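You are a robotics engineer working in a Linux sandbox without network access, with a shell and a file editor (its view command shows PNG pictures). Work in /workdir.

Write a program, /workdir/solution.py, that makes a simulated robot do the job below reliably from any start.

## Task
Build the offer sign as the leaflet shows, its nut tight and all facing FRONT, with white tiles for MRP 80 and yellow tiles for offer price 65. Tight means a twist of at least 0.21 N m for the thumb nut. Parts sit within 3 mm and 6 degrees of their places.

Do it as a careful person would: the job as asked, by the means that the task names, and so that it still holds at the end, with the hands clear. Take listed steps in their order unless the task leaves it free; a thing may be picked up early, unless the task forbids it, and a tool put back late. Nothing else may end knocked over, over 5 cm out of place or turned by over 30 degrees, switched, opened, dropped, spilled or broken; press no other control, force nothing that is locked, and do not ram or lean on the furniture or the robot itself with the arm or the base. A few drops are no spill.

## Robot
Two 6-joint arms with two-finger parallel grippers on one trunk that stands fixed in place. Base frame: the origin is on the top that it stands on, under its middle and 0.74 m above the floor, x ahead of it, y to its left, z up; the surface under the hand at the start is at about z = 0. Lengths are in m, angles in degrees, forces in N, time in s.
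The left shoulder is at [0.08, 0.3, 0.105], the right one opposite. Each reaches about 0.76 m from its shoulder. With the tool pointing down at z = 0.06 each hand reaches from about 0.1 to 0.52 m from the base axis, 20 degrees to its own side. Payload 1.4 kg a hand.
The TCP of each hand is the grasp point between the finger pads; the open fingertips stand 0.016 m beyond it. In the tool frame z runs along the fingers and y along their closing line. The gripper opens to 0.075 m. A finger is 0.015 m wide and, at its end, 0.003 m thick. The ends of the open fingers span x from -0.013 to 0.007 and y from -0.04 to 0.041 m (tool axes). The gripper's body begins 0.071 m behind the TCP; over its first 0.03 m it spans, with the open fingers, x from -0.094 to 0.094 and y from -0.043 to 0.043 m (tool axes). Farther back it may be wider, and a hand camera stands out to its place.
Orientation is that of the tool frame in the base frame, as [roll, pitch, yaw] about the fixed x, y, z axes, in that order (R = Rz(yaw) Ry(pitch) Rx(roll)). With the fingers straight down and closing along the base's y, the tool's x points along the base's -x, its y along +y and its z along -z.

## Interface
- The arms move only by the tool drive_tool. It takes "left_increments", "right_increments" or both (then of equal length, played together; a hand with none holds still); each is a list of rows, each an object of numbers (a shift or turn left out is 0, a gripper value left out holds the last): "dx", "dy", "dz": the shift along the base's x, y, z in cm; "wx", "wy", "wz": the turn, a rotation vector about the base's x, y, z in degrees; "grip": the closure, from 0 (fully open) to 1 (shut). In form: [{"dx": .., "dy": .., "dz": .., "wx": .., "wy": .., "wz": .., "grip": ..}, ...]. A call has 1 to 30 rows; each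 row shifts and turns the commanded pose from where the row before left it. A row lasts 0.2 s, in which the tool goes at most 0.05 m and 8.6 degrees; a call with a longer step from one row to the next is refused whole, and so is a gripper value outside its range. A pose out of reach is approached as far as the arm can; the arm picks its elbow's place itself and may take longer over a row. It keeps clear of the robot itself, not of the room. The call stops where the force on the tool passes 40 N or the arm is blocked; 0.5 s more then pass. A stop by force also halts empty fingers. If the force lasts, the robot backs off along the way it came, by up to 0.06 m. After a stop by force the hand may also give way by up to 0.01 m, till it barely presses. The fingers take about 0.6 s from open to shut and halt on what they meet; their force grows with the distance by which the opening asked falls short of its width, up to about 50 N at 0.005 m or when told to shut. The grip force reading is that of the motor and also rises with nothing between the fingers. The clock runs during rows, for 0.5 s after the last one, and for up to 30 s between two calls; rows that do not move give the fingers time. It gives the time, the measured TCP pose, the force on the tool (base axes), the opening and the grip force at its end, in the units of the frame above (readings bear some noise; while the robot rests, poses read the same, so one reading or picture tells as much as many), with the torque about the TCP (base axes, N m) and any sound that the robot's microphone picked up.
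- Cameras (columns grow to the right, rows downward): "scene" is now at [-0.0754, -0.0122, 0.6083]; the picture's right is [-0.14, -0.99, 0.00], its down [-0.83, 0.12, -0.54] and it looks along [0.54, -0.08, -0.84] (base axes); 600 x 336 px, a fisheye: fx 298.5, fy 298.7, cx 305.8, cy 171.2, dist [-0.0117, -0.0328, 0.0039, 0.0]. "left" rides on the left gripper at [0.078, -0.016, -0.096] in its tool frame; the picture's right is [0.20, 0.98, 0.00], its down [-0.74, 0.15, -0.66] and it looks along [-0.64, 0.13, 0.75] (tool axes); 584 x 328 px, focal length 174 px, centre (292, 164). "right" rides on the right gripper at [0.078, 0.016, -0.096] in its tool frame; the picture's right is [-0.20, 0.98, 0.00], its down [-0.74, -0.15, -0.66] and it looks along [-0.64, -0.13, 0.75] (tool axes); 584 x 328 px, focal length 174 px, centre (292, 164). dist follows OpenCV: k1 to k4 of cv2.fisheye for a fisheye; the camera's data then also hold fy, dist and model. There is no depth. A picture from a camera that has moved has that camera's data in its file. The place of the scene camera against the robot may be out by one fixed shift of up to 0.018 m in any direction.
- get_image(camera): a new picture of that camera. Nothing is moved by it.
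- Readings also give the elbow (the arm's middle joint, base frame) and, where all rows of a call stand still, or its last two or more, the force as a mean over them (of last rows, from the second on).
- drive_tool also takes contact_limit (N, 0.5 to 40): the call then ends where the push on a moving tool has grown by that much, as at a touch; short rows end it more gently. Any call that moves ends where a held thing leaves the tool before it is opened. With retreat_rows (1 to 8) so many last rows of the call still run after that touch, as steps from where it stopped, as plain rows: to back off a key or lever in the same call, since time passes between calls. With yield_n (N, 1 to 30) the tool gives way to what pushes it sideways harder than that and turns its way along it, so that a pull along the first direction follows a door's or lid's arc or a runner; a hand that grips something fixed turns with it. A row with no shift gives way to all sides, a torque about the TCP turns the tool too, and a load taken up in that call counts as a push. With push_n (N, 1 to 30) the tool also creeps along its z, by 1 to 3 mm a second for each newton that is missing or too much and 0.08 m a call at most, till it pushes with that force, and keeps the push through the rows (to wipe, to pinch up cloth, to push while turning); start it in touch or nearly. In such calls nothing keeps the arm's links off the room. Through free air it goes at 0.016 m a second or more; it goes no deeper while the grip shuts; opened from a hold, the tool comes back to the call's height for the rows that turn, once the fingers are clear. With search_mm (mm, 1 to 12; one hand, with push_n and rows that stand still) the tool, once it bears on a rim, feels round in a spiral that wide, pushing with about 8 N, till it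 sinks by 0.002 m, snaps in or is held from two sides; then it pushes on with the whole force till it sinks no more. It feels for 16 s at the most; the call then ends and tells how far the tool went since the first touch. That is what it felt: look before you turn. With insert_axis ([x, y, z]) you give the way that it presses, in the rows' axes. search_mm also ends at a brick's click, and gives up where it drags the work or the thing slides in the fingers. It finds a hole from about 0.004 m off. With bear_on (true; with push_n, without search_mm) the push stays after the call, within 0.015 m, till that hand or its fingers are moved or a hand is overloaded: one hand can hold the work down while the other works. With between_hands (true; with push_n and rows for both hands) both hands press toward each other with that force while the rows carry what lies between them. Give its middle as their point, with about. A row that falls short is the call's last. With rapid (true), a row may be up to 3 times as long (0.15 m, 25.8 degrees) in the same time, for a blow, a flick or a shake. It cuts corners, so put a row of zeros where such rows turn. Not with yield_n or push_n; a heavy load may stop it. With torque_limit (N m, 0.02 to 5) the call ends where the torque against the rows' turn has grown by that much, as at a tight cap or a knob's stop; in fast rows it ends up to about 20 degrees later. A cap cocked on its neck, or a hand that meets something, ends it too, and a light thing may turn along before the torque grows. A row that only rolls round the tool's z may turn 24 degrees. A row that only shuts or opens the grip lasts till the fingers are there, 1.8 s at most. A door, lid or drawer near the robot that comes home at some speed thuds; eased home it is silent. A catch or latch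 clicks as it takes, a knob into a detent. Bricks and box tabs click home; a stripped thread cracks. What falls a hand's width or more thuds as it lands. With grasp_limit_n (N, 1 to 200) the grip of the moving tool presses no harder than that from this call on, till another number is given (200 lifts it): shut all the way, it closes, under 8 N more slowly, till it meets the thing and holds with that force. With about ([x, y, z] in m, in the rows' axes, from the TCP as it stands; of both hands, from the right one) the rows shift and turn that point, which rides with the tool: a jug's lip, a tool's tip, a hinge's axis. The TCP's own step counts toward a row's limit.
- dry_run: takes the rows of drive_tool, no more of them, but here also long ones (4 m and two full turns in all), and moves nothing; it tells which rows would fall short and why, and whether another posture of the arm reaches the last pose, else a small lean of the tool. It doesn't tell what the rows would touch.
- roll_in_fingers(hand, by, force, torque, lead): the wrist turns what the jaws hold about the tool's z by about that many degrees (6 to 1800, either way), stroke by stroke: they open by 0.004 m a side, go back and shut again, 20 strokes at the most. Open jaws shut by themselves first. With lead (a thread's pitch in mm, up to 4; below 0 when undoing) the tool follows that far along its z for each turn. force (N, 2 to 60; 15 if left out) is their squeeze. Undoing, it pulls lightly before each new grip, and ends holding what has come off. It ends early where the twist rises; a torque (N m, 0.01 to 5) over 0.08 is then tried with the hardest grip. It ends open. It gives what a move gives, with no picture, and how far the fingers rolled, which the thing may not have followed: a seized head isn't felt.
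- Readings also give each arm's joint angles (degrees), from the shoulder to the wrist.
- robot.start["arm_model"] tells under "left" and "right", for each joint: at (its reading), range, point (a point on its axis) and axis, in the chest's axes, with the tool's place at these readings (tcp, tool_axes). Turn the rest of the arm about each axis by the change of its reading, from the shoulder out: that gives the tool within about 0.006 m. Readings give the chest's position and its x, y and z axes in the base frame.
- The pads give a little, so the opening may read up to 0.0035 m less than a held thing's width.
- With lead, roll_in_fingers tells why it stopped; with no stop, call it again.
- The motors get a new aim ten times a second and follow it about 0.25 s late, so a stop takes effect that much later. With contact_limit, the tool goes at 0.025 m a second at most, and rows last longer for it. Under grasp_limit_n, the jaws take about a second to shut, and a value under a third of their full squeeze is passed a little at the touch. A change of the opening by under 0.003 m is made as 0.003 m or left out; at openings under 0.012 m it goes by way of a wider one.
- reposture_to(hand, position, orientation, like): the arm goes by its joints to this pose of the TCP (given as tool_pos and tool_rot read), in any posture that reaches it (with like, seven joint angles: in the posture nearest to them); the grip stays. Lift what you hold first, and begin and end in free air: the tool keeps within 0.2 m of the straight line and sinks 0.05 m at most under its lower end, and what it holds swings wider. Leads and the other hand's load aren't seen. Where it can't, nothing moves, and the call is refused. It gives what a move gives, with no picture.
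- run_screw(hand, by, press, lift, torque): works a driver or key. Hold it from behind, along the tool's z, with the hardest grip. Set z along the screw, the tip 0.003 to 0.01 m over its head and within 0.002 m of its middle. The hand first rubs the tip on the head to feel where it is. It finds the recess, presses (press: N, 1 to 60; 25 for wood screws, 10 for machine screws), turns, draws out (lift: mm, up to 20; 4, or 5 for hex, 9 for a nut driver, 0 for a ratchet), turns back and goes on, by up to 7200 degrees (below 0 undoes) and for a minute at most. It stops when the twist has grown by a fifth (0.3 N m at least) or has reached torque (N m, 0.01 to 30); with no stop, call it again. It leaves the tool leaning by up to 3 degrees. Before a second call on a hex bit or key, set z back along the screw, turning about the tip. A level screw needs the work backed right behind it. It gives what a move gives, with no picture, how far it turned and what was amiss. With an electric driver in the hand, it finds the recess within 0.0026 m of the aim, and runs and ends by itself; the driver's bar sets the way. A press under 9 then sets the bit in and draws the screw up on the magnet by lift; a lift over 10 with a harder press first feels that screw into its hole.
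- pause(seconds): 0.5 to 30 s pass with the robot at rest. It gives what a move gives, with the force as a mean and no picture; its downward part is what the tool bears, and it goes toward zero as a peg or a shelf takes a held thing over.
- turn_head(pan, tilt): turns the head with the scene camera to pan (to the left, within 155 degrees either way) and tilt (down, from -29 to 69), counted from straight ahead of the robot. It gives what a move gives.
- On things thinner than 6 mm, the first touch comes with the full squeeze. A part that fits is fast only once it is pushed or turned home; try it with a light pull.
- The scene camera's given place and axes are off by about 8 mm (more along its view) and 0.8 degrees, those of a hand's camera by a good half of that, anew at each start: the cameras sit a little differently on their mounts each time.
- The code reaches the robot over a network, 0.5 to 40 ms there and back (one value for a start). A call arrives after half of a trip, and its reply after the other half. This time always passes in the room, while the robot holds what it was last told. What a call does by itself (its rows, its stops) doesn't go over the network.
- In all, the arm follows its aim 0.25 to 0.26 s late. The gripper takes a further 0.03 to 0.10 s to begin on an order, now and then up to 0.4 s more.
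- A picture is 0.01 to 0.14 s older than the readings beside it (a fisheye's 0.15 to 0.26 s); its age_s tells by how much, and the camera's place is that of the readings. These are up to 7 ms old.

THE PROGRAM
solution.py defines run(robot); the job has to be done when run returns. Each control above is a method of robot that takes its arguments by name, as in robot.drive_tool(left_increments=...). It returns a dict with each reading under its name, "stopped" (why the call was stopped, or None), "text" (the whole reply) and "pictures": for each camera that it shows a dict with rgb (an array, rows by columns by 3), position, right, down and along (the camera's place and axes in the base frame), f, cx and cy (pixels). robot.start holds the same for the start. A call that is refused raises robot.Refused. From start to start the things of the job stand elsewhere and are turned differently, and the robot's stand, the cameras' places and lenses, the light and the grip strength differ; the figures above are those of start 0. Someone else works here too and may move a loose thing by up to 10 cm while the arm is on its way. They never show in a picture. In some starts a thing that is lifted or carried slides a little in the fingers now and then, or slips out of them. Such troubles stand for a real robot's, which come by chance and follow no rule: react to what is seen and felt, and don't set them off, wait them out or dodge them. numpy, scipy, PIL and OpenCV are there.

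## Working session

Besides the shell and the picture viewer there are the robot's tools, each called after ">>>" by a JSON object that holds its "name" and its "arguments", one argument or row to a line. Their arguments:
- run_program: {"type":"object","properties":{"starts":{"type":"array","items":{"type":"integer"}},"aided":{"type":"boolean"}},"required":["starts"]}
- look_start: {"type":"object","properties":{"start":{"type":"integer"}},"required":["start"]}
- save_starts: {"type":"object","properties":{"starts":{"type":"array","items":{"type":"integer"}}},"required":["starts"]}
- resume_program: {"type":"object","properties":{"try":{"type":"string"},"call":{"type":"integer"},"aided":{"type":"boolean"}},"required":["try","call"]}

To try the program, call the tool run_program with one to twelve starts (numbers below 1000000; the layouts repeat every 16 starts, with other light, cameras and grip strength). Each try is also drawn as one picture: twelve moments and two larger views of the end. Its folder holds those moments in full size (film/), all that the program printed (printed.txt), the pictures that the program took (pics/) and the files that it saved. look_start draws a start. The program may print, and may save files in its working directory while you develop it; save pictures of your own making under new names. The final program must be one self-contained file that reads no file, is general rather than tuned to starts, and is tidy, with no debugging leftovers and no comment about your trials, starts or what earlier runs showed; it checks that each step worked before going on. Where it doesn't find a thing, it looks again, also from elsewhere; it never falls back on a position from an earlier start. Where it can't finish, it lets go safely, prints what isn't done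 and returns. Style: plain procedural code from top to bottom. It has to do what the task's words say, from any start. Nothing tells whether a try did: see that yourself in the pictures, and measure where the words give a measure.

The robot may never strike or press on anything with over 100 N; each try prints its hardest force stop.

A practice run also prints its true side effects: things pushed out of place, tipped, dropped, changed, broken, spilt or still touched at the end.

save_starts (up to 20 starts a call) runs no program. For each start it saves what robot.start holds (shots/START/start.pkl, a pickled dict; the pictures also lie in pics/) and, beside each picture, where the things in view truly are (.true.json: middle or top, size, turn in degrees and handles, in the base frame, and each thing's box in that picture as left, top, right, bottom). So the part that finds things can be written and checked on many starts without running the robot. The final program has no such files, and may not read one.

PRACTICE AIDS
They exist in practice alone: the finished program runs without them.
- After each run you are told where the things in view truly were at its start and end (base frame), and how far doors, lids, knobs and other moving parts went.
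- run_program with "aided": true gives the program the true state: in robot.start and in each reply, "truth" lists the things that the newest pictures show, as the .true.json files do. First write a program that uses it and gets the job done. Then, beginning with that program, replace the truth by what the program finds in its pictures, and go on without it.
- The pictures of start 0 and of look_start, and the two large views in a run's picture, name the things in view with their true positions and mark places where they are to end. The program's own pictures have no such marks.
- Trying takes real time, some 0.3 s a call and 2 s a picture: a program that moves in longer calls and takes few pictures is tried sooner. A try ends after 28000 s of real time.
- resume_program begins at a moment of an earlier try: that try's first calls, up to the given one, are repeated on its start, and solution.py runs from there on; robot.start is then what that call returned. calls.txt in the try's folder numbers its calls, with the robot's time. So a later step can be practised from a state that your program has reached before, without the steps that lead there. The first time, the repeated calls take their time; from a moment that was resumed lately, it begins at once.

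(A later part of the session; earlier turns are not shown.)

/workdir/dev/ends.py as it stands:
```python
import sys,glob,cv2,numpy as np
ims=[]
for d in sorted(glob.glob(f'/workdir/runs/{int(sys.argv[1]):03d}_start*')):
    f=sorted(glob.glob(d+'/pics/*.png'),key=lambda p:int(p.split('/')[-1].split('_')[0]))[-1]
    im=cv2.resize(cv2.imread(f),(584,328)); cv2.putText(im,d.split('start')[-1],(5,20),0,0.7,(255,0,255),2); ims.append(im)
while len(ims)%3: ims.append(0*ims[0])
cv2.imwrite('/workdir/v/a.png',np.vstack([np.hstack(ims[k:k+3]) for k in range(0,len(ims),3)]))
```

View /workdir/v/b.png

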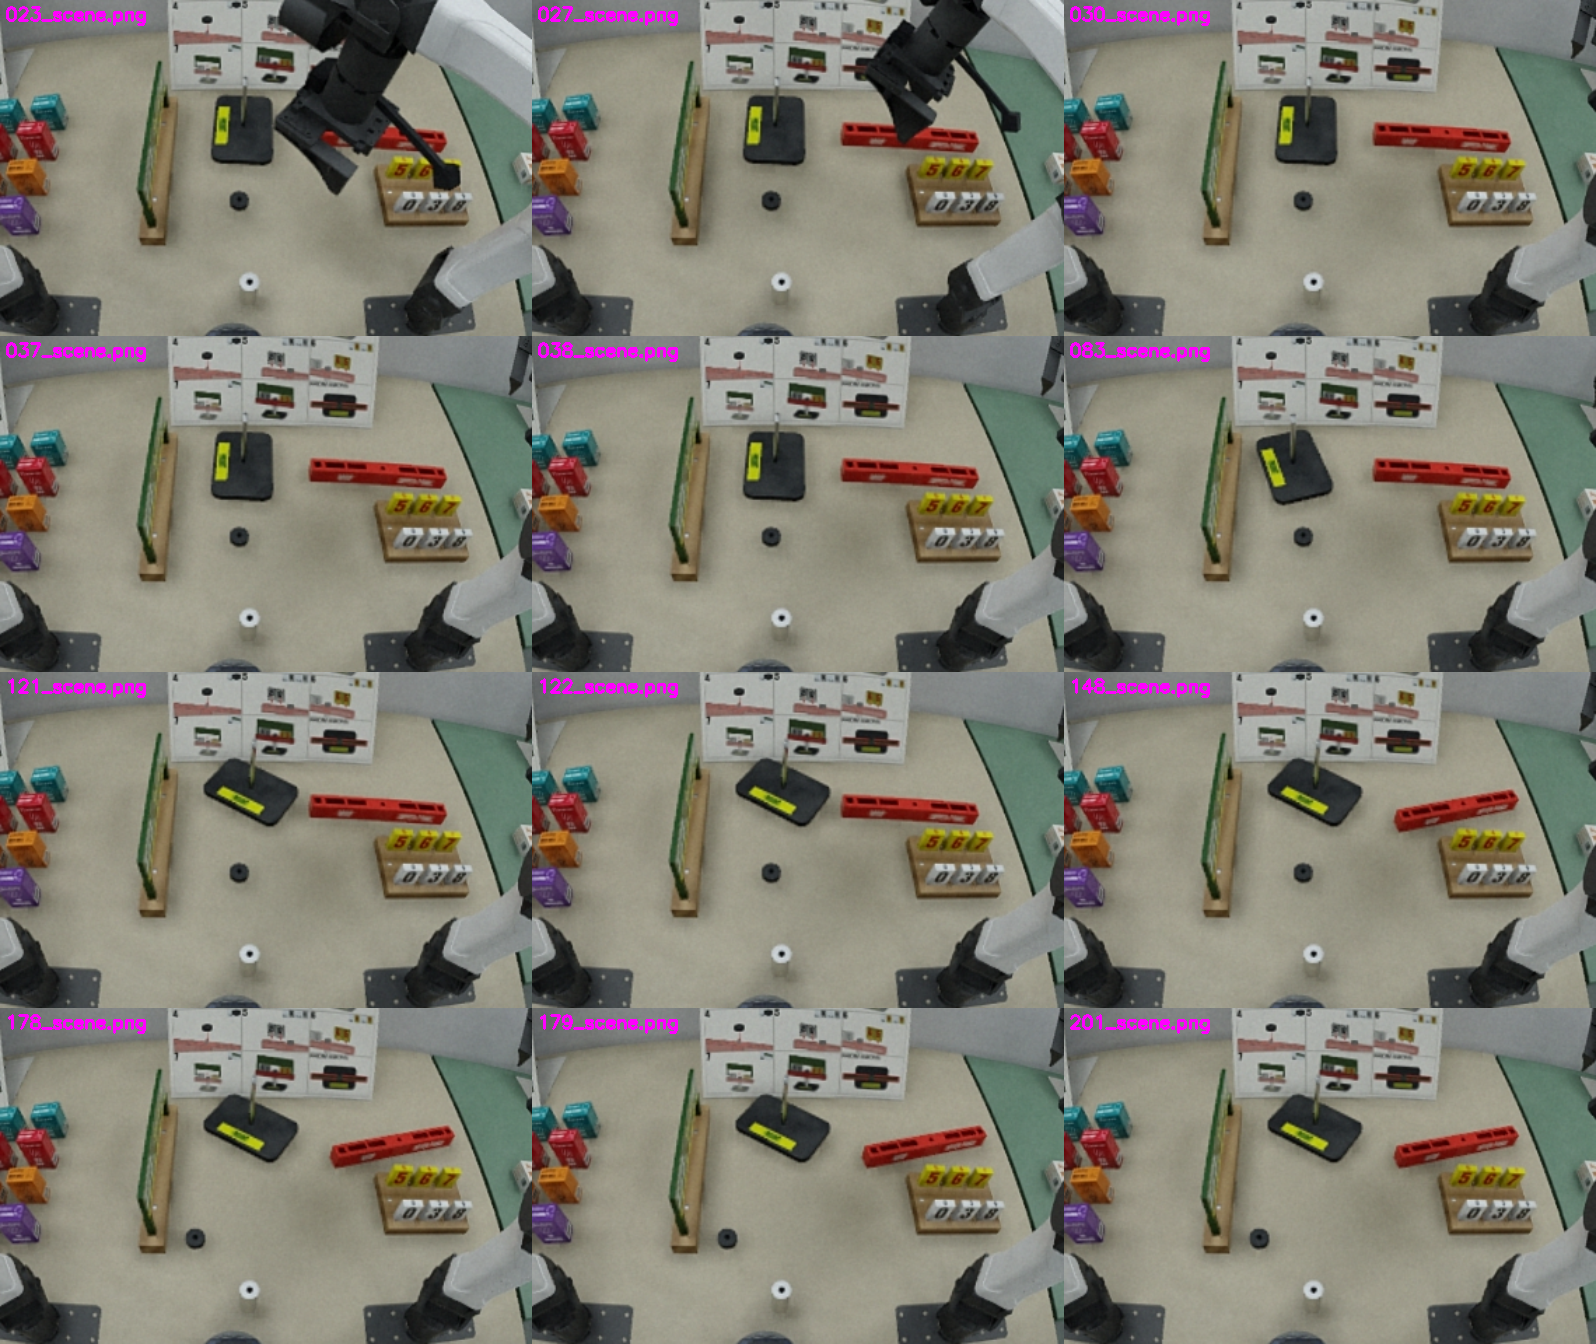

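```bash
cd /workdir && python - <<'EOF'
import glob,cv2,numpy as np
d='/workdir/runs/043_start1017/pics/'
ims=[]
for f in ['129_right','138_right','144_right','168_left','185_right','209_right']:
    im=cv2.imread(d+f+'.png'); cv2.putText(im,f,(5,20),0,0.6,(255,0,255),2); ims.append(im)
cv2.imwrite('/workdir/v/b.png',np.vstack([np.hstack(ims[k:k+3]) for k in range(0,len(ims),3)]))
# end truth as reported (mm, degrees): foot, column, rail, 0, 8, 5, 6, header, nut
T={1012:[(193,-106,-85),(193,-106),(192,-106,-85),(188,-54,-85),(184,-12,-85),(201,-199,-85),(198,-158,-85),(193,-106,-85),(193,-106)],
1013:[(151,-73,-134),(151,-73),(151,-72,-134),(187,-35,-134),(216,-5,-134),(85,-140,-134),(114,-110,-134),(151,-73,-134),(151,-73)],
1014:[(154,37,-54),(154,36),(154,37,-54),(124,78,-54),(99,112,-54),(209,-39,-54),(185,-5,-54),(154,37,-54),(154,37)],
1015:[(182,45,-26),(182,45),(183,46,-26),(136,69,-26),(98,87,-26),(267,5,-26),(229,24,-26),(183,46,-26),(182,45)],
1016:[(197,-69,-111),(198,-68),(198,-70,-112),(217,-21,-112),(232,17,-112),(162,-156,-112),(178,-117,-112),(197,-70,-112),(197,-69)],
1017:[(178,-81,-118),(178,-80),(178,-81,-118),(203,-34,-118),(223,2,-118),(134,-163,-118),(154,-126,-118),(179,-81,-118),(178,-81)],
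1018:[(290,-153,-12),(290,-153),(290,-152,-12),(240,-142,-12),(198,-134,-12),(382,-171,-12),(341,-163,-12),(290,-153,-12),(290,-153)],
1019:[(280,-126,81),(279,-126),(280,-126,81),(271,-177,81),(264,-219,81),(295,-32,81),(287,-74,80),(279,-126,81),(280,-126)],
1020:[(191,-34,-79),(191,-34),(191,-34,-79),(182,18,-79),(174,59,-79),(210,-125,-79),(201,-84,-79),(192,-33,-79),(191,-34)],
1021:[(179,31,-60),(180,31),(180,31,-61),(155,77,-61),(134,113,-61),(226,-51,-60),(206,-15,-61),(180,30,-61),(179,31)],
1022:[(252,-126,-86),(253,-126),(252,-126,-86),(248,-74,-86),(245,-33,-86),(258,-219,-86),(256,-179,-86),(252,-127,-86),(252,-126)],
1023:[(262,-188,16),(262,-188),(261,-189,16),(211,-203,16),(170,-215,16),(351,-162,17),(311,-174,16),(261,-189,16),(262,-188)]}
off=[0,0,0,-52,-94,94,52,0,0]
for k,v in T.items():
    f=v[0]; u=np.array([np.cos(np.radians(f[2])),np.sin(np.radians(f[2]))])
    e=[np.linalg.norm(np.array(p[:2])-f[:2]-o*u) for p,o in zip(v,off)]
    print(k,'worst mm',round(max(e),1),'worst deg',max(abs(p[2]-f[2]) for p in v if len(p)==3))
EOF
cmp solution.py runs/043_start1017/solution.py && echo same; cat /tmp/mc_nut.txt
```

```text
1012 worst mm 1.0 worst deg 0
1013 worst mm 1.0 worst deg 0
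1014 worst mm 1.2 worst deg 0
1015 worst mm 1.8 worst deg 0
1016 worst mm 2.2 worst deg 1
1017 worst mm 1.2 worst deg 0
1018 worst mm 1.5 worst deg 0
1019 worst mm 1.3 worst deg 1
1020 worst mm 1.7 worst deg 0
1021 worst mm 2.2 worst deg 1
1022 worst mm 1.2 worst deg 0
1023 worst mm 2.0 worst deg 1
same
```

View /workdir/v/b.png

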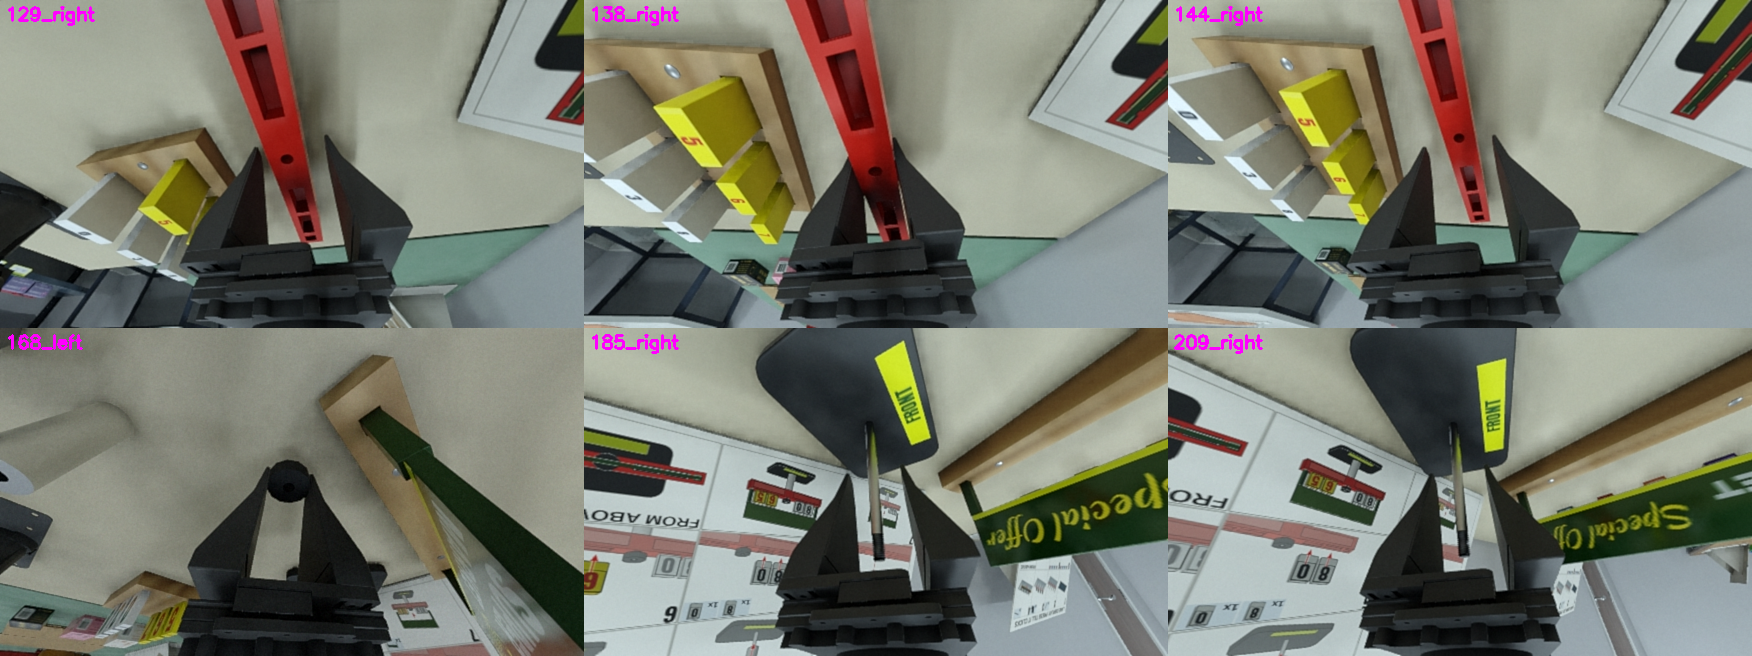

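>>> {"name": "run_program", "arguments": {
  "starts": [1024,1025,1026,1027,1040,1041,1042,1043,1031,1033,1035,1038]
}}

```text
start 1024: the program ran to its end; ended at 1167 s after 731 calls; force stops 0; side effects: none; picture: runs/044_start1024/film.png
truly, at the start (base frame, m): sign foot middle [0.274, -0.118, 0.068], turned -17.0 degrees; sign column middle [0.416, 0.25, 0.035], turned -88.0 degrees; price rail middle [0.453, -0.142, 0.017], turned 114.0 degrees; zero tile middle [0.29, -0.29, 0.037], turned -90.0 degrees; eight tile middle [0.29, -0.39, 0.037], turned -90.0 degrees; five tile middle [0.36, -0.29, 0.037], turned -90.0 degrees; six tile middle [0.36, -0.34, 0.037], turned -90.0 degrees; header board middle [0.385, 0.125, 0.071], turned 0.0 degrees; thumb nut middle [0.319, 0.044, 0.008], turned 93.0 degrees; rose soap carton middle [0.421, 0.36, 0.043], turned -93.0 degrees; moth ball carton middle [0.343, 0.36, 0.037], turned -89.0 degrees; seven tile middle [0.36, -0.39, 0.037], turned -90.0 degrees; three tile middle [0.29, -0.34, 0.037], turned -90.0 degrees; flush block carton middle [0.499, 0.36, 0.035], turned -88.0 degrees; air freshener carton middle [0.265, 0.36, 0.039], turned -86.0 degrees; rose soap carton middle [0.421, 0.455, 0.043], turned -88.0 degrees
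truly, at the end (base frame, m): sign foot middle [0.266, -0.13, 0.068], turned -102.0 degrees; sign column middle [0.266, -0.13, 0.051], turned -145.0 degrees; price rail middle [0.266, -0.13, 0.103], turned -103.0 degrees; zero tile middle [0.278, -0.079, 0.135], turned -103.0 degrees; eight tile middle [0.286, -0.039, 0.135], turned -103.0 degrees; five tile middle [0.245, -0.221, 0.135], turned -103.0 degrees; six tile middle [0.254, -0.181, 0.135], turned -103.0 degrees; header board middle [0.267, -0.13, 0.169], turned -103.0 degrees; thumb nut middle [0.266, -0.13, 0.128], turned 78.0 degrees; moth ball carton middle [0.343, 0.455, 0.037], turned -93.0 degrees; air freshener carton middle [0.265, 0.455, 0.039], turned -89.0 degrees; rose soap carton middle [0.421, 0.455, 0.043], turned -88.0 degrees; seven tile middle [0.36, -0.39, 0.037], turned -90.0 degrees; moth ball carton middle [0.343, 0.36, 0.037], turned -89.0 degrees; air freshener carton middle [0.265, 0.36, 0.039], turned -86.0 degrees; rose soap carton middle [0.421, 0.36, 0.043], turned -93.0 degrees
The nut is tight: the wrist reads 0.53 N m.
The sign is built.

start 1025: the program ran to its end; ended at 1074 s after 699 calls; force stops 0; side effects: none; picture: runs/044_start1025/film.png
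truly, at the start (base frame, m): sign foot middle [0.305, -0.068, 0.068], turned -108.0 degrees; sign column middle [0.139, 0.004, 0.035], turned -60.0 degrees; price rail middle [0.415, -0.065, 0.017], turned -89.0 degrees; zero tile middle [0.24, -0.24, 0.037], turned -90.0 degrees; eight tile middle [0.24, -0.34, 0.037], turned -90.0 degrees; five tile middle [0.31, -0.24, 0.037], turned -90.0 degrees; six tile middle [0.31, -0.29, 0.037], turned -90.0 degrees; header board middle [0.335, 0.175, 0.071], turned 0.0 degrees; thumb nut middle [0.187, 0.066, 0.008], turned 92.0 degrees; seven tile middle [0.31, -0.34, 0.037], turned -90.0 degrees; rose soap carton middle [0.371, 0.41, 0.043], turned -93.0 degrees; flush block carton middle [0.449, 0.41, 0.035], turned -88.0 degrees; three tile middle [0.24, -0.29, 0.037], turned -90.0 degrees; moth ball carton middle [0.293, 0.41, 0.037], turned -89.0 degrees; rose soap carton middle [0.371, 0.505, 0.043], turned -88.0 degrees; flush block carton middle [0.449, 0.505, 0.035], turned -92.0 degrees
truly, at the end (base frame, m): sign foot middle [0.207, -0.056, 0.068], turned -109.0 degrees; sign column middle [0.206, -0.055, 0.051], turned -78.0 degrees; price rail middle [0.206, -0.056, 0.103], turned -109.0 degrees; zero tile middle [0.223, -0.007, 0.135], turned -109.0 degrees; eight tile middle [0.236, 0.032, 0.135], turned -109.0 degrees; five tile middle [0.176, -0.146, 0.135], turned -109.0 degrees; six tile middle [0.189, -0.106, 0.135], turned -109.0 degrees; header board middle [0.206, -0.057, 0.169], turned -109.0 degrees; thumb nut middle [0.207, -0.056, 0.128], turned 53.0 degrees; rose soap carton middle [0.371, 0.505, 0.043], turned -88.0 degrees; rose soap carton middle [0.371, 0.41, 0.043], turned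 -93.0 degrees; moth ball carton middle [0.293, 0.505, 0.037], turned -93.0 degrees; moth ball carton middle [0.293, 0.41, 0.037], turned -89.0 degrees; flush block carton middle [0.449, 0.505, 0.035], turned -92.0 degrees; seven tile middle [0.31, -0.34, 0.037], turned -90.0 degrees; flush block carton middle [0.449, 0.41, 0.035], turned -88.0 degrees
The nut is tight: the wrist reads 0.54 N m.
The sign is built.

start 1026: the program ran to its end; ended at 1411 s after 895 calls; force stops 0; side effects: none; picture: runs/044_start1026/film.png
truly, at the start (base frame, m): sign foot middle [0.148, -0.109, 0.068], turned 173.0 degrees; sign column middle [0.248, 0.017, 0.035], turned 75.0 degrees; price rail middle [0.432, -0.182, 0.017], turned -60.0 degrees; zero tile middle [0.24, -0.24, 0.037], turned -90.0 degrees; eight tile middle [0.24, -0.34, 0.037], turned -90.0 degrees; five tile middle [0.31, -0.24, 0.037], turned -90.0 degrees; six tile middle [0.31, -0.29, 0.037], turned -90.0 degrees; header board middle [0.335, 0.175, 0.071], turned 0.0 degrees; thumb nut middle [0.225, 0.076, 0.008], turned -129.0 degrees; seven tile middle [0.31, -0.34, 0.037], turned -90.0 degrees; rose soap carton middle [0.371, 0.41, 0.043], turned -93.0 degrees; flush block carton middle [0.449, 0.41, 0.035], turned -88.0 degrees; moth ball carton middle [0.293, 0.41, 0.037], turned -89.0 degrees; three tile middle [0.24, -0.29, 0.037], turned -90.0 degrees; rose soap carton middle [0.371, 0.505, 0.043], turned -88.0 degrees; air freshener carton middle [0.215, 0.41, 0.039], turned -86.0 degrees
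truly, at the end (base frame, m): sign foot middle [0.168, -0.115, 0.068], turned -120.0 degrees; sign column middle [0.168, -0.116, 0.051], turned 59.0 degrees; price rail middle [0.169, -0.115, 0.103], turned -121.0 degrees; zero tile middle [0.196, -0.07, 0.135], turned -121.0 degrees; eight tile middle [0.217, -0.034, 0.135], turned -121.0 degrees; five tile middle [0.121, -0.195, 0.135], turned -121.0 degrees; six tile middle [0.142, -0.159, 0.135], turned -121.0 degrees; header board middle [0.169, -0.115, 0.169], turned -121.0 degrees; thumb nut middle [0.168, -0.115, 0.128], turned -48.0 degrees; rose soap carton middle [0.371, 0.505, 0.043], turned -88.0 degrees; rose soap carton middle [0.371, 0.41, 0.043], turned -93.0 degrees; moth ball carton middle [0.293, 0.505, 0.037], turned -93.0 degrees; moth ball carton middle [0.293, 0.41, 0.037], turned -89.0 degrees; air freshener carton middle [0.215, 0.505, 0.039], turned -89.0 degrees; flush block carton middle [0.449, 0.505, 0.035], turned -92.0 degrees; air freshener carton middle [0.215, 0.41, 0.039], turned -86.0 degrees
Setback: the rail has turned with the nut
The nut is tight: the wrist reads 0.55 N m.
The sign is built.

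start 1027: the program ran to its end; ended at 1272 s after 803 calls; force stops 0; side effects: none; picture: runs/044_start1027/film.png
truly, at the start (base frame, m): sign foot middle [0.165, -0.127, 0.068], turned -155.0 degrees; sign column middle [0.211, 0.199, 0.035], turned -171.0 degrees; price rail middle [0.363, -0.17, 0.017], turned -60.0 degrees; zero tile middle [0.19, -0.29, 0.037], turned -90.0 degrees; five tile middle [0.26, -0.29, 0.037], turned -90.0 degrees; six tile middle [0.26, -0.34, 0.037], turned -90.0 degrees; header board middle [0.285, 0.125, 0.071], turned 0.0 degrees; thumb nut middle [0.204, 0.059, 0.008], turned 94.0 degrees; flush block carton middle [0.399, 0.36, 0.035], turned -88.0 degrees; rose soap carton middle [0.321, 0.36, 0.043], turned -93.0 degrees; flush block carton middle [0.399, 0.455, 0.035], turned -92.0 degrees; moth ball carton middle [0.243, 0.36, 0.037], turned -89.0 degrees; seven tile middle [0.26, -0.39, 0.037], turned -90.0 degrees; rose soap carton middle [0.321, 0.455, 0.043], turned -88.0 degrees; leaflet middle [0.569, -0.156, 0.133], turned -89.0 degrees; three tile middle [0.19, -0.34, 0.037], turned -90.0 degrees
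truly, at the end (base frame, m): sign foot middle [0.144, -0.084, 0.068], turned 96.0 degrees; sign column middle [0.143, -0.084, 0.051], turned 120.0 degrees; price rail middle [0.144, -0.084, 0.103], turned 96.0 degrees; zero tile middle [0.15, -0.135, 0.135], turned 96.0 degrees; eight tile middle [0.154, -0.177, 0.135], turned 96.0 degrees; five tile middle [0.135, 0.009, 0.135], turned 96.0 degrees; six tile middle [0.14, -0.032, 0.135], turned 96.0 degrees; header board middle [0.145, -0.084, 0.169], turned 96.0 degrees; thumb nut middle [0.144, -0.084, 0.128], turned 139.0 degrees; rose soap carton middle [0.321, 0.455, 0.043], turned -88.0 degrees; flush block carton middle [0.399, 0.455, 0.035], turned -92.0 degrees; rose soap carton middle [0.321, 0.36, 0.043], turned -93.0 degrees; moth ball carton middle [0.243, 0.455, 0.037], turned -93.0 degrees; seven tile middle [0.26, -0.39, 0.037], turned -90.0 degrees; flush block carton middle [0.399, 0.36, 0.035], turned -88.0 degrees; moth ball carton middle [0.243, 0.36, 0.037], turned -89.0 degrees
The nut is tight: the wrist reads 0.57 N m.
The sign is built.

start 1040: the program ran to its end; ended at 1012 s after 649 calls; force stops 0; side effects: none; picture: runs/044_start1040/film.png
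truly, at the start (base frame, m): sign foot middle [0.274, -0.118, 0.068], turned -17.0 degrees; sign column middle [0.416, 0.25, 0.035], turned -88.0 degrees; price rail middle [0.453, -0.142, 0.017], turned 114.0 degrees; zero tile middle [0.29, -0.29, 0.037], turned -90.0 degrees; eight tile middle [0.29, -0.39, 0.037], turned -90.0 degrees; five tile middle [0.36, -0.29, 0.037], turned -90.0 degrees; six tile middle [0.36, -0.34, 0.037], turned -90.0 degrees; header board middle [0.385, 0.125, 0.071], turned 0.0 degrees; thumb nut middle [0.319, 0.044, 0.008], turned 93.0 degrees; rose soap carton middle [0.421, 0.36, 0.043], turned -93.0 degrees; moth ball carton middle [0.343, 0.36, 0.037], turned -89.0 degrees; seven tile middle [0.36, -0.39, 0.037], turned -90.0 degrees; three tile middle [0.29, -0.34, 0.037], turned -90.0 degrees; flush block carton middle [0.499, 0.36, 0.035], turned -88.0 degrees; air freshener carton middle [0.265, 0.36, 0.039], turned -86.0 degrees; rose soap carton middle [0.421, 0.455, 0.043], turned -88.0 degrees
truly, at the end (base frame, m): sign foot middle [0.208, -0.109, 0.068], turned -88.0 degrees; sign column middle [0.208, -0.109, 0.051], turned -150.0 degrees; price rail middle [0.207, -0.11, 0.103], turned -88.0 degrees; zero tile middle [0.205, -0.057, 0.135], turned -87.0 degrees; eight tile middle [0.203, -0.015, 0.135], turned -87.0 degrees; five tile middle [0.211, -0.204, 0.135], turned -88.0 degrees; six tile middle [0.209, -0.161, 0.135], turned -87.0 degrees; header board middle [0.207, -0.11, 0.169], turned -88.0 degrees; thumb nut middle [0.208, -0.109, 0.128], turned 111.0 degrees; moth ball carton middle [0.343, 0.455, 0.037], turned -93.0 degrees; air freshener carton middle [0.265, 0.455, 0.039], turned -89.0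 degrees; rose soap carton middle [0.421, 0.455, 0.043], turned -88.0 degrees; seven tile middle [0.36, -0.39, 0.037], turned -90.0 degrees; moth ball carton middle [0.343, 0.36, 0.037], turned -89.0 degrees; air freshener carton middle [0.265, 0.36, 0.039], turned -86.0 degrees; rose soap carton middle [0.421, 0.36, 0.043], turned -93.0 degrees
The nut is tight: the wrist reads 0.54 N m.
The sign is built.

start 1041: the program ran to its end; ended at 1057 s after 663 calls; force stops 0; side effects: none; picture: runs/044_start1041/film.png
truly, at the start (base frame, m): sign foot middle [0.305, -0.068, 0.068], turned -108.0 degrees; sign column middle [0.139, 0.004, 0.035], turned -60.0 degrees; price rail middle [0.415, -0.065, 0.017], turned -89.0 degrees; zero tile middle [0.24, -0.24, 0.037], turned -90.0 degrees; eight tile middle [0.24, -0.34, 0.037], turned -90.0 degrees; five tile middle [0.31, -0.24, 0.037], turned -90.0 degrees; six tile middle [0.31, -0.29, 0.037], turned -90.0 degrees; header board middle [0.335, 0.175, 0.071], turned 0.0 degrees; thumb nut middle [0.187, 0.066, 0.008], turned 92.0 degrees; seven tile middle [0.31, -0.34, 0.037], turned -90.0 degrees; rose soap carton middle [0.371, 0.41, 0.043], turned -93.0 degrees; flush block carton middle [0.449, 0.41, 0.035], turned -88.0 degrees; moth ball carton middle [0.293, 0.41, 0.037], turned -89.0 degrees; three tile middle [0.24, -0.29, 0.037], turned -90.0 degrees; rose soap carton middle [0.371, 0.505, 0.043], turned -88.0 degrees; air freshener carton middle [0.215, 0.41, 0.039], turned -86.0 degrees
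truly, at the end (base frame, m): sign foot middle [0.27, -0.084, 0.068], turned -106.0 degrees; sign column middle [0.271, -0.083, 0.051], turned -76.0 degrees; price rail middle [0.27, -0.084, 0.103], turned -106.0 degrees; zero tile middle [0.285, -0.034, 0.135], turned -106.0 degrees; eight tile middle [0.296, 0.006, 0.135], turned -107.0 degrees; five tile middle [0.243, -0.174, 0.135], turned -106.0 degrees; six tile middle [0.254, -0.134, 0.135], turned -106.0 degrees; header board middle [0.269, -0.085, 0.169], turned -107.0 degrees; thumb nut middle [0.27, -0.084, 0.128], turned 50.0 degrees; rose soap carton middle [0.371, 0.41, 0.043], turned -93.0 degrees; rose soap carton middle [0.371, 0.505, 0.043], turned -88.0 degrees; moth ball carton middle [0.293, 0.41, 0.037], turned -89.0 degrees; moth ball carton middle [0.293, 0.505, 0.037], turned -93.0 degrees; seven tile middle [0.31, -0.34, 0.037], turned -90.0 degrees; air freshener carton middle [0.215, 0.41, 0.039], turned -86.0 degrees; air freshener carton middle [0.215, 0.505, 0.039], turned -89.0 degrees
The nut is tight: the wrist reads 0.58 N m.
The sign is built.

start 1042: the program ran to its end; ended at 1121 s after 694 calls; force stops 0; side effects: none; picture: runs/044_start1042/film.png
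truly, at the start (base frame, m): sign foot middle [0.148, -0.109, 0.068], turned 173.0 degrees; sign column middle [0.248, 0.017, 0.035], turned 75.0 degrees; price rail middle [0.432, -0.182, 0.017], turned -60.0 degrees; zero tile middle [0.24, -0.24, 0.037], turned -90.0 degrees; eight tile middle [0.24, -0.34, 0.037], turned -90.0 degrees; five tile middle [0.31, -0.24, 0.037], turned -90.0 degrees; six tile middle [0.31, -0.29, 0.037], turned -90.0 degrees; header board middle [0.335, 0.175, 0.071], turned 0.0 degrees; thumb nut middle [0.225, 0.076, 0.008], turned -129.0 degrees; seven tile middle [0.31, -0.34, 0.037], turned -90.0 degrees; rose soap carton middle [0.371, 0.41, 0.043], turned -93.0 degrees; flush block carton middle [0.449, 0.41, 0.035], turned -88.0 degrees; moth ball carton middle [0.293, 0.41, 0.037], turned -89.0 degrees; three tile middle [0.24, -0.29, 0.037], turned -90.0 degrees; rose soap carton middle [0.371, 0.505, 0.043], turned -88.0 degrees; flush block carton middle [0.449, 0.505, 0.035], turned -92.0 degrees
truly, at the end (base frame, m): sign foot middle [0.136, -0.089, 0.068], turned -127.0 degrees; sign column middle [0.136, -0.089, 0.051], turned 61.0 degrees; price rail middle [0.136, -0.09, 0.103], turned -127.0 degrees; zero tile middle [0.167, -0.048, 0.135], turned -127.0 degrees; eight tile middle [0.192, -0.014, 0.135], turned -127.0 degrees; five tile middle [0.08, -0.165, 0.135], turned -127.0 degrees; six tile middle [0.104, -0.131, 0.135], turned -127.0 degrees; header board middle [0.136, -0.09, 0.169], turned -127.0 degrees; thumb nut middle [0.136, -0.089, 0.128], turned -148.0 degrees; rose soap carton middle [0.371, 0.505, 0.043], turned -88.0 degrees; rose soap carton middle [0.371, 0.41, 0.043], turned -93.0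 degrees; moth ball carton middle [0.293, 0.505, 0.037], turned -93.0 degrees; moth ball carton middle [0.293, 0.41, 0.037], turned -89.0 degrees; air freshener carton middle [0.215, 0.505, 0.039], turned -89.0 degrees; flush block carton middle [0.449, 0.505, 0.035], turned -92.0 degrees; air freshener carton middle [0.215, 0.41, 0.039], turned -86.0 degrees
The nut is tight: the wrist reads 0.53 N m.
The sign is built.

start 1043: the program ran to its end; ended at 1073 s after 666 calls; force stops 0; side effects: none; picture: runs/044_start1043/film.png
truly, at the start (base frame, m): sign foot middle [0.165, -0.127, 0.068], turned -155.0 degrees; sign column middle [0.211, 0.199, 0.035], turned -171.0 degrees; price rail middle [0.363, -0.17, 0.017], turned -60.0 degrees; zero tile middle [0.19, -0.29, 0.037], turned -90.0 degrees; five tile middle [0.26, -0.29, 0.037], turned -90.0 degrees; six tile middle [0.26, -0.34, 0.037], turned -90.0 degrees; header board middle [0.285, 0.125, 0.071], turned 0.0 degrees; thumb nut middle [0.204, 0.059, 0.008], turned 94.0 degrees; flush block carton middle [0.399, 0.36, 0.035], turned -88.0 degrees; rose soap carton middle [0.321, 0.36, 0.043], turned -93.0 degrees; flush block carton middle [0.399, 0.455, 0.035], turned -92.0 degrees; moth ball carton middle [0.243, 0.36, 0.037], turned -89.0 degrees; seven tile middle [0.26, -0.39, 0.037], turned -90.0 degrees; rose soap carton middle [0.321, 0.455, 0.043], turned -88.0 degrees; leaflet middle [0.569, -0.156, 0.133], turned -89.0 degrees; three tile middle [0.19, -0.34, 0.037], turned -90.0 degrees
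truly, at the end (base frame, m): sign foot middle [0.139, -0.095, 0.068], turned -123.0 degrees; sign column middle [0.139, -0.094, 0.051], turned 126.0 degrees; price rail middle [0.139, -0.095, 0.103], turned -123.0 degrees; zero tile middle [0.167, -0.051, 0.135], turned -123.0 degrees; eight tile middle [0.19, -0.016, 0.135], turned -123.0 degrees; five tile middle [0.088, -0.174, 0.135], turned -123.0 degrees; six tile middle [0.11, -0.138, 0.135], turned -123.0 degrees; header board middle [0.138, -0.095, 0.169], turned -123.0 degrees; thumb nut middle [0.139, -0.095, 0.128], turned 49.0 degrees; rose soap carton middle [0.321, 0.455, 0.043], turned -88.0 degrees; flush block carton middle [0.399, 0.455, 0.035], turned -92.0 degrees; rose soap carton middle [0.321, 0.36, 0.043], turned -93.0 degrees; moth ball carton middle [0.243, 0.455, 0.037], turned -93.0 degrees; seven tile middle [0.26, -0.39, 0.037], turned -90.0 degrees; flush block carton middle [0.399, 0.36, 0.035], turned -88.0 degrees; moth ball carton middle [0.243, 0.36, 0.037], turned -89.0 degrees
Setback: something has been moved
The nut is tight: the wrist reads 0.55 N m.
The sign is built.

start 1031: the program ran to its end; ended at 1463 s after 962 calls; force stops 0; side effects: none; picture: runs/044_start1031/film.png
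truly, at the start (base frame, m): sign foot middle [0.166, 0.052, 0.068], turned 90.0 degrees; sign column middle [0.382, -0.04, 0.035], turned -171.0 degrees; price rail middle [0.438, 0.038, 0.017], turned 92.0 degrees; zero tile middle [0.19, -0.14, 0.037], turned -90.0 degrees; eight tile middle [0.19, -0.24, 0.037], turned -90.0 degrees; five tile middle [0.26, -0.14, 0.037], turned -90.0 degrees; six tile middle [0.26, -0.19, 0.037], turned -90.0 degrees; header board middle [0.285, 0.278, 0.071], turned 0.0 degrees; thumb nut middle [0.287, 0.078, 0.008], turned -7.0 degrees; seven tile middle [0.26, -0.24, 0.037], turned -90.0 degrees; flush block carton middle [0.399, 0.51, 0.035], turned -88.0 degrees; rose soap carton middle [0.321, 0.51, 0.043], turned -93.0 degrees; three tile middle [0.19, -0.19, 0.037], turned -90.0 degrees; oats carton middle [0.295, -0.525, 0.02], turned -87.0 degrees; moth ball carton middle [0.243, 0.51, 0.037], turned -89.0 degrees; leaflet middle [0.571, -0.059, 0.133], turned -90.0 degrees
truly, at the end (base frame, m): sign foot middle [0.192, 0.047, 0.068], turned -25.0 degrees; sign column middle [0.192, 0.047, 0.051], turned 164.0 degrees; price rail middle [0.191, 0.047, 0.103], turned -25.0 degrees; zero tile middle [0.144, 0.07, 0.135], turned -25.0 degrees; eight tile middle [0.106, 0.087, 0.135], turned -25.0 degrees; five tile middle [0.276, 0.007, 0.135], turned -25.0 degrees; six tile middle [0.238, 0.025, 0.135], turned -26.0 degrees; header board middle [0.191, 0.047, 0.169], turned -25.0 degrees; thumb nut middle [0.192, 0.047, 0.128], turned -77.0 degrees; rose soap carton middle [0.321, 0.51, 0.043], turned -93.0 degrees; flush block carton middle [0.399, 0.51, 0.035], turned -88.0 degrees; moth ball carton middle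 [0.243, 0.51, 0.037], turned -89.0 degrees; oats carton middle [0.295, -0.525, 0.02], turned -87.0 degrees; rose soap carton middle [0.321, 0.605, 0.043], turned -88.0 degrees; flush block carton middle [0.399, 0.605, 0.035], turned -92.0 degrees; salt carton middle [0.195, -0.525, 0.018], turned -94.0 degrees
truly, parts that move: brown carton left top flap turns from 90 (shut) to 0 (open) degrees: 0 at the start, 0 to 0 on the way, 0 at the end; brown carton left wall turns from 90 (shut) to 0 (open) degrees: 2 at the start, 2 to 2 on the way, 2 at the end
The nut is tight: the wrist reads 0.53 N m.
The sign is built.

start 1033: the program ran to its end; ended at 1315 s after 855 calls; force stops 0; side effects: none; picture: runs/044_start1033/film.png
truly, at the start (base frame, m): sign foot middle [0.42, -0.021, 0.068], turned 177.0 degrees; sign column middle [0.1, -0.022, 0.035], turned -21.0 degrees; price rail middle [0.399, -0.281, 0.017], turned -91.0 degrees; zero tile middle [0.24, -0.29, 0.037], turned -90.0 degrees; eight tile middle [0.24, -0.39, 0.037], turned -90.0 degrees; five tile middle [0.31, -0.29, 0.037], turned -90.0 degrees; six tile middle [0.31, -0.34, 0.037], turned -90.0 degrees; header board middle [0.335, 0.125, 0.071], turned 0.0 degrees; thumb nut middle [0.261, -0.011, 0.008], turned 91.0 degrees; rose soap carton middle [0.371, 0.36, 0.043], turned -93.0 degrees; flush block carton middle [0.449, 0.36, 0.035], turned -88.0 degrees; moth ball carton middle [0.293, 0.36, 0.037], turned -89.0 degrees; seven tile middle [0.31, -0.39, 0.037], turned -90.0 degrees; rose soap carton middle [0.371, 0.455, 0.043], turned -88.0 degrees; three tile middle [0.24, -0.34, 0.037], turned -90.0 degrees; flush block carton middle [0.449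, 0.455, 0.035], turned -92.0 degrees
truly, at the end (base frame, m): sign foot middle [0.197, -0.072, 0.068], turned -87.0 degrees; sign column middle [0.197, -0.072, 0.051], turned 71.0 degrees; price rail middle [0.197, -0.071, 0.103], turned -87.0 degrees; zero tile middle [0.194, -0.019, 0.135], turned -87.0 degrees; eight tile middle [0.192, 0.022, 0.135], turned -87.0 degrees; five tile middle [0.202, -0.165, 0.135], turned -87.0 degrees; six tile middle [0.199, -0.123, 0.135], turned -87.0 degrees; header board middle [0.197, -0.072, 0.169], turned -87.0 degrees; thumb nut middle [0.197, -0.072, 0.128], turned -45.0 degrees; seven tile middle [0.31, -0.39, 0.037], turned -90.0 degrees; rose soap carton middle [0.371, 0.455, 0.043], turned -88.0 degrees; moth ball carton middle [0.293, 0.455, 0.037], turned -93.0 degrees; rose soap carton middle [0.371, 0.36, 0.043], turned -93.0 degrees; moth ball carton middle [0.293, 0.36, 0.037], turned -89.0 degrees; three tile middle [0.24, -0.34, 0.037], turned -90.0 degrees; flush block carton middle [0.449, 0.455, 0.035], turned -92.0 degrees
Setback: the right arm stopped: out of reach
The nut is tight: the wrist reads 0.57 N m.
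The sign is built.

start 1035: the program ran to its end; ended at 1039 s after 641 calls; force stops 0; side effects: none; picture: runs/044_start1035/film.png
truly, at the start (base frame, m): sign foot middle [0.32, -0.145, 0.068], turned 82.0 degrees; sign column middle [0.181, -0.178, 0.035], turned -78.0 degrees; price rail middle [0.441, -0.243, 0.017], turned 99.0 degrees; zero tile middle [0.29, -0.34, 0.037], turned -90.0 degrees; eight tile middle [0.29, -0.44, 0.037], turned -90.0 degrees; five tile middle [0.36, -0.34, 0.037], turned -90.0 degrees; six tile middle [0.36, -0.39, 0.037], turned -90.0 degrees; header board middle [0.385, 0.075, 0.071], turned 0.0 degrees; thumb nut middle [0.244, -0.018, 0.008], turned 56.0 degrees; rose soap carton middle [0.421, 0.31, 0.043], turned -93.0 degrees; moth ball carton middle [0.343, 0.31, 0.037], turned -89.0 degrees; flush block carton middle [0.499, 0.31, 0.035], turned -88.0 degrees; rose soap carton middle [0.421, 0.405, 0.043], turned -88.0 degrees; moth ball carton middle [0.343, 0.405, 0.037], turned -93.0 degrees; air freshener carton middle [0.265, 0.31, 0.039], turned -86.0 degrees; three tile middle [0.29, -0.39, 0.037], turned -90.0 degrees
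truly, at the end (base frame, m): sign foot middle [0.28, -0.126, 0.068], turned 80.0 degrees; sign column middle [0.28, -0.126, 0.051], turned 23.0 degrees; price rail middle [0.279, -0.125, 0.103], turned 80.0 degrees; zero tile middle [0.271, -0.177, 0.135], turned 80.0 degrees; eight tile middle [0.263, -0.218, 0.135], turned 80.0 degrees; five tile middle [0.295, -0.033, 0.135], turned 80.0 degrees; six tile middle [0.288, -0.074, 0.135], turned 80.0 degrees; header board middle [0.279, -0.126, 0.169], turned 80.0 degrees; thumb nut middle [0.28, -0.126, 0.128], turned 41.0 degrees; moth ball carton middle [0.343, 0.405, 0.037], turned -93.0 degrees; seven tile middle [0.36, -0.44, 0.037], turned -90.0 degrees; rose soap carton middle [0.421, 0.405, 0.043], turned -88.0 degrees; air freshener carton middle [0.265, 0.405, 0.039], turned -89.0 degrees; three tile middle [0.29, -0.39, 0.037], turned -90.0 degrees; moth ball carton middle [0.343, 0.31, 0.037], turned -89.0 degrees; rose soap carton middle [0.421, 0.31, 0.043], turned -93.0 degrees
The nut is tight: the wrist reads 0.56 N m.
The sign is built.

start 1038: the program ran to its end; ended at 1247 s after 784 calls; force stops 0; side effects: none; picture: runs/044_start1038/film.png
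truly, at the start (base frame, m): sign foot middle [0.342, -0.166, 0.068], turned 14.0 degrees; sign column middle [0.25, -0.051, 0.035], turned 130.0 degrees; price rail middle [0.176, -0.196, 0.017], turned -94.0 degrees; zero tile middle [0.29, -0.29, 0.037], turned -90.0 degrees; eight tile middle [0.29, -0.39, 0.037], turned -90.0 degrees; five tile middle [0.36, -0.29, 0.037], turned -90.0 degrees; six tile middle [0.36, -0.34, 0.037], turned -90.0 degrees; header board middle [0.385, 0.125, 0.071], turned 0.0 degrees; thumb nut middle [0.319, 0.024, 0.008], turned -134.0 degrees; rose soap carton middle [0.421, 0.36, 0.043], turned -93.0 degrees; moth ball carton middle [0.343, 0.36, 0.037], turned -89.0 degrees; seven tile middle [0.36, -0.39, 0.037], turned -90.0 degrees; three tile middle [0.29, -0.34, 0.037], turned -90.0 degrees; flush block carton middle [0.499, 0.36, 0.035], turned -88.0 degrees; air freshener carton middle [0.265, 0.36, 0.039], turned -86.0 degrees; rose soap carton middle [0.421, 0.455, 0.043], turned -88.0 degrees
truly, at the end (base frame, m): sign foot middle [0.228, -0.108, 0.068], turned -86.0 degrees; sign column middle [0.229, -0.108, 0.051], turned 116.0 degrees; price rail middle [0.228, -0.108, 0.103], turned -86.0 degrees; zero tile middle [0.224, -0.056, 0.135], turned -86.0 degrees; eight tile middle [0.221, -0.015, 0.135], turned -86.0 degrees; five tile middle [0.234, -0.202, 0.135], turned -86.0 degrees; six tile middle [0.232, -0.161, 0.135], turned -86.0 degrees; header board middle [0.228, -0.109, 0.169], turned -86.0 degrees; thumb nut middle [0.228, -0.108, 0.128], turned 156.0 degrees; moth ball carton middle [0.343, 0.455, 0.037], turned -93.0 degrees; air freshener carton middle [0.265, 0.455, 0.039], turned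 -89.0 degrees; rose soap carton middle [0.421, 0.455, 0.043], turned -88.0 degrees; moth ball carton middle [0.343, 0.36, 0.037], turned -89.0 degrees; seven tile middle [0.36, -0.39, 0.037], turned -90.0 degrees; air freshener carton middle [0.265, 0.36, 0.039], turned -86.0 degrees; rose soap carton middle [0.421, 0.36, 0.043], turned -93.0 degrees
Setback: the foot slipped out
The nut is tight: the wrist reads 0.53 N m.
The sign is built.
```

```bash
cd /workdir && python dev/ends.py 44; python - <<'EOF'
import numpy as np
T={1024:[(266,-130,-102),(266,-130),(266,-130,-103),(278,-79,-103),(286,-39,-103),(245,-221,-103),(254,-181,-103),(267,-130,-103),(266,-130)],
1025:[(207,-56,-109),(206,-55),(206,-56,-109),(223,-7,-109),(236,32,-109),(176,-146,-109),(189,-106,-109),(206,-57,-109),(207,-56)],
1026:[(168,-115,-120),(168,-116),(169,-115,-121),(196,-70,-121),(217,-34,-121),(121,-195,-121),(142,-159,-121),(169,-115,-121),(168,-115)],
1027:[(144,-84,96),(143,-84),(144,-84,96),(150,-135,96),(154,-177,96),(135,9,96),(140,-32,96),(145,-84,96),(144,-84)],
1040:[(208,-109,-88),(208,-109),(207,-110,-88),(205,-57,-87),(203,-15,-87),(211,-204,-88),(209,-161,-87),(207,-110,-88),(208,-109)],
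1041:[(270,-84,-106),(271,-83),(270,-84,-106),(285,-34,-106),(296,6,-107),(243,-174,-106),(254,-134,-106),(269,-85,-107),(270,-84)],
1042:[(136,-89,-127),(136,-89),(136,-90,-127),(167,-48,-127),(192,-14,-127),(80,-165,-127),(104,-131,-127),(136,-90,-127),(136,-89)],
1043:[(139,-95,-123),(139,-94),(139,-95,-123),(167,-51,-123),(190,-16,-123),(88,-174,-123),(110,-138,-123),(138,-95,-123),(139,-95)],
1031:[(192,47,-25),(192,47),(191,47,-25),(144,70,-25),(106,87,-25),(276,7,-25),(238,25,-26),(191,47,-25),(192,47)],
1033:[(197,-72,-87),(197,-72),(197,-71,-87),(194,-19,-87),(192,22,-87),(202,-165,-87),(199,-123,-87),(197,-72,-87),(197,-72)],
1035:[(280,-126,80),(280,-126),(279,-125,80),(271,-177,80),(263,-218,80),(295,-33,80),(288,-74,80),(279,-126,80),(280,-126)],
1038:[(228,-108,-86),(229,-108),(228,-108,-86),(224,-56,-86),(221,-15,-86),(234,-202,-86),(232,-161,-86),(228,-109,-86),(228,-108)]}
off=[0,0,0,-52,-94,94,52,0,0]
for k,v in T.items():
    f=v[0]; u=np.array([np.cos(np.radians(f[2])),np.sin(np.radians(f[2]))])
    e=[np.linalg.norm(np.array(p[:2])-f[:2]-o*u) for p,o in zip(v,off)]
    print(k,'worst mm',round(max(e),1),'worst deg',max(abs(p[2]-f[2]) for p in v if len(p)==3))
import glob,cv2
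fs=sorted(glob.glob('/workdir/runs/044_start1038/pics/*.png'),key=lambda p:int(p.split('/')[-1].split('_')[0]))
print([f.split('/')[-1][:-4] for f in fs[:60]])
fs=[f for f in fs if 'scene' in f]
ims=[]
for f in fs[7:19]:
    im=cv2.imread(f)[20:260,140:520]; im=cv2.resize(im,None,fx=1.4,fy=1.4); cv2.putText(im,f.split('/')[-1],(5,20),0,0.6,(255,0,255),2); ims.append(im)
cv2.imwrite('/workdir/v/b.png',np.vstack([np.hstack(ims[k:k+3]) for k in range(0,len(ims),3)]))
EOF
cmp solution.py runs/044_start1038/solution.py && echo same
```

```text
1024 worst mm 1.7 worst deg 1
1025 worst mm 1.8 worst deg 0
1026 worst mm 2.0 worst deg 1
1027 worst mm 1.5 worst deg 0
1040 worst mm 1.7 worst deg 1
1041 worst mm 1.7 worst deg 1
1042 worst mm 1.1 worst deg 0
1043 worst mm 1.0 worst deg 0
1031 worst mm 1.3 worst deg 1
1033 worst mm 1.2 worst deg 0
1035 worst mm 1.4 worst deg 0
1038 worst mm 1.2 worst deg 0
['000_scene', '000_left', '000_right', '007_scene', '011_left', '012_scene', '015_left', '016_scene', '022_right', '023_scene', '026_right', '027_scene', '030_scene', '033_right', '037_scene', '038_scene', '042_right', '051_left', '053_left', '064_left', '071_left', '075_scene', '080_right', '082_right', '094_right', '101_right', '105_scene', '106_scene', '110_right', '113_right', '135_right', '139_scene', '143_right', '146_right', '173_right', '176_scene', '180_right', '182_right', '203_right', '207_scene', '211_right', '213_right', '231_right', '234_scene', '238_right', '240_right', '251_scene', '252_scene', '256_right', '258_right', '274_right', '278_scene', '282_right', '284_right', '293_right', '296_right', '297_left', '300_right', '301_left', '306_right']
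same
```

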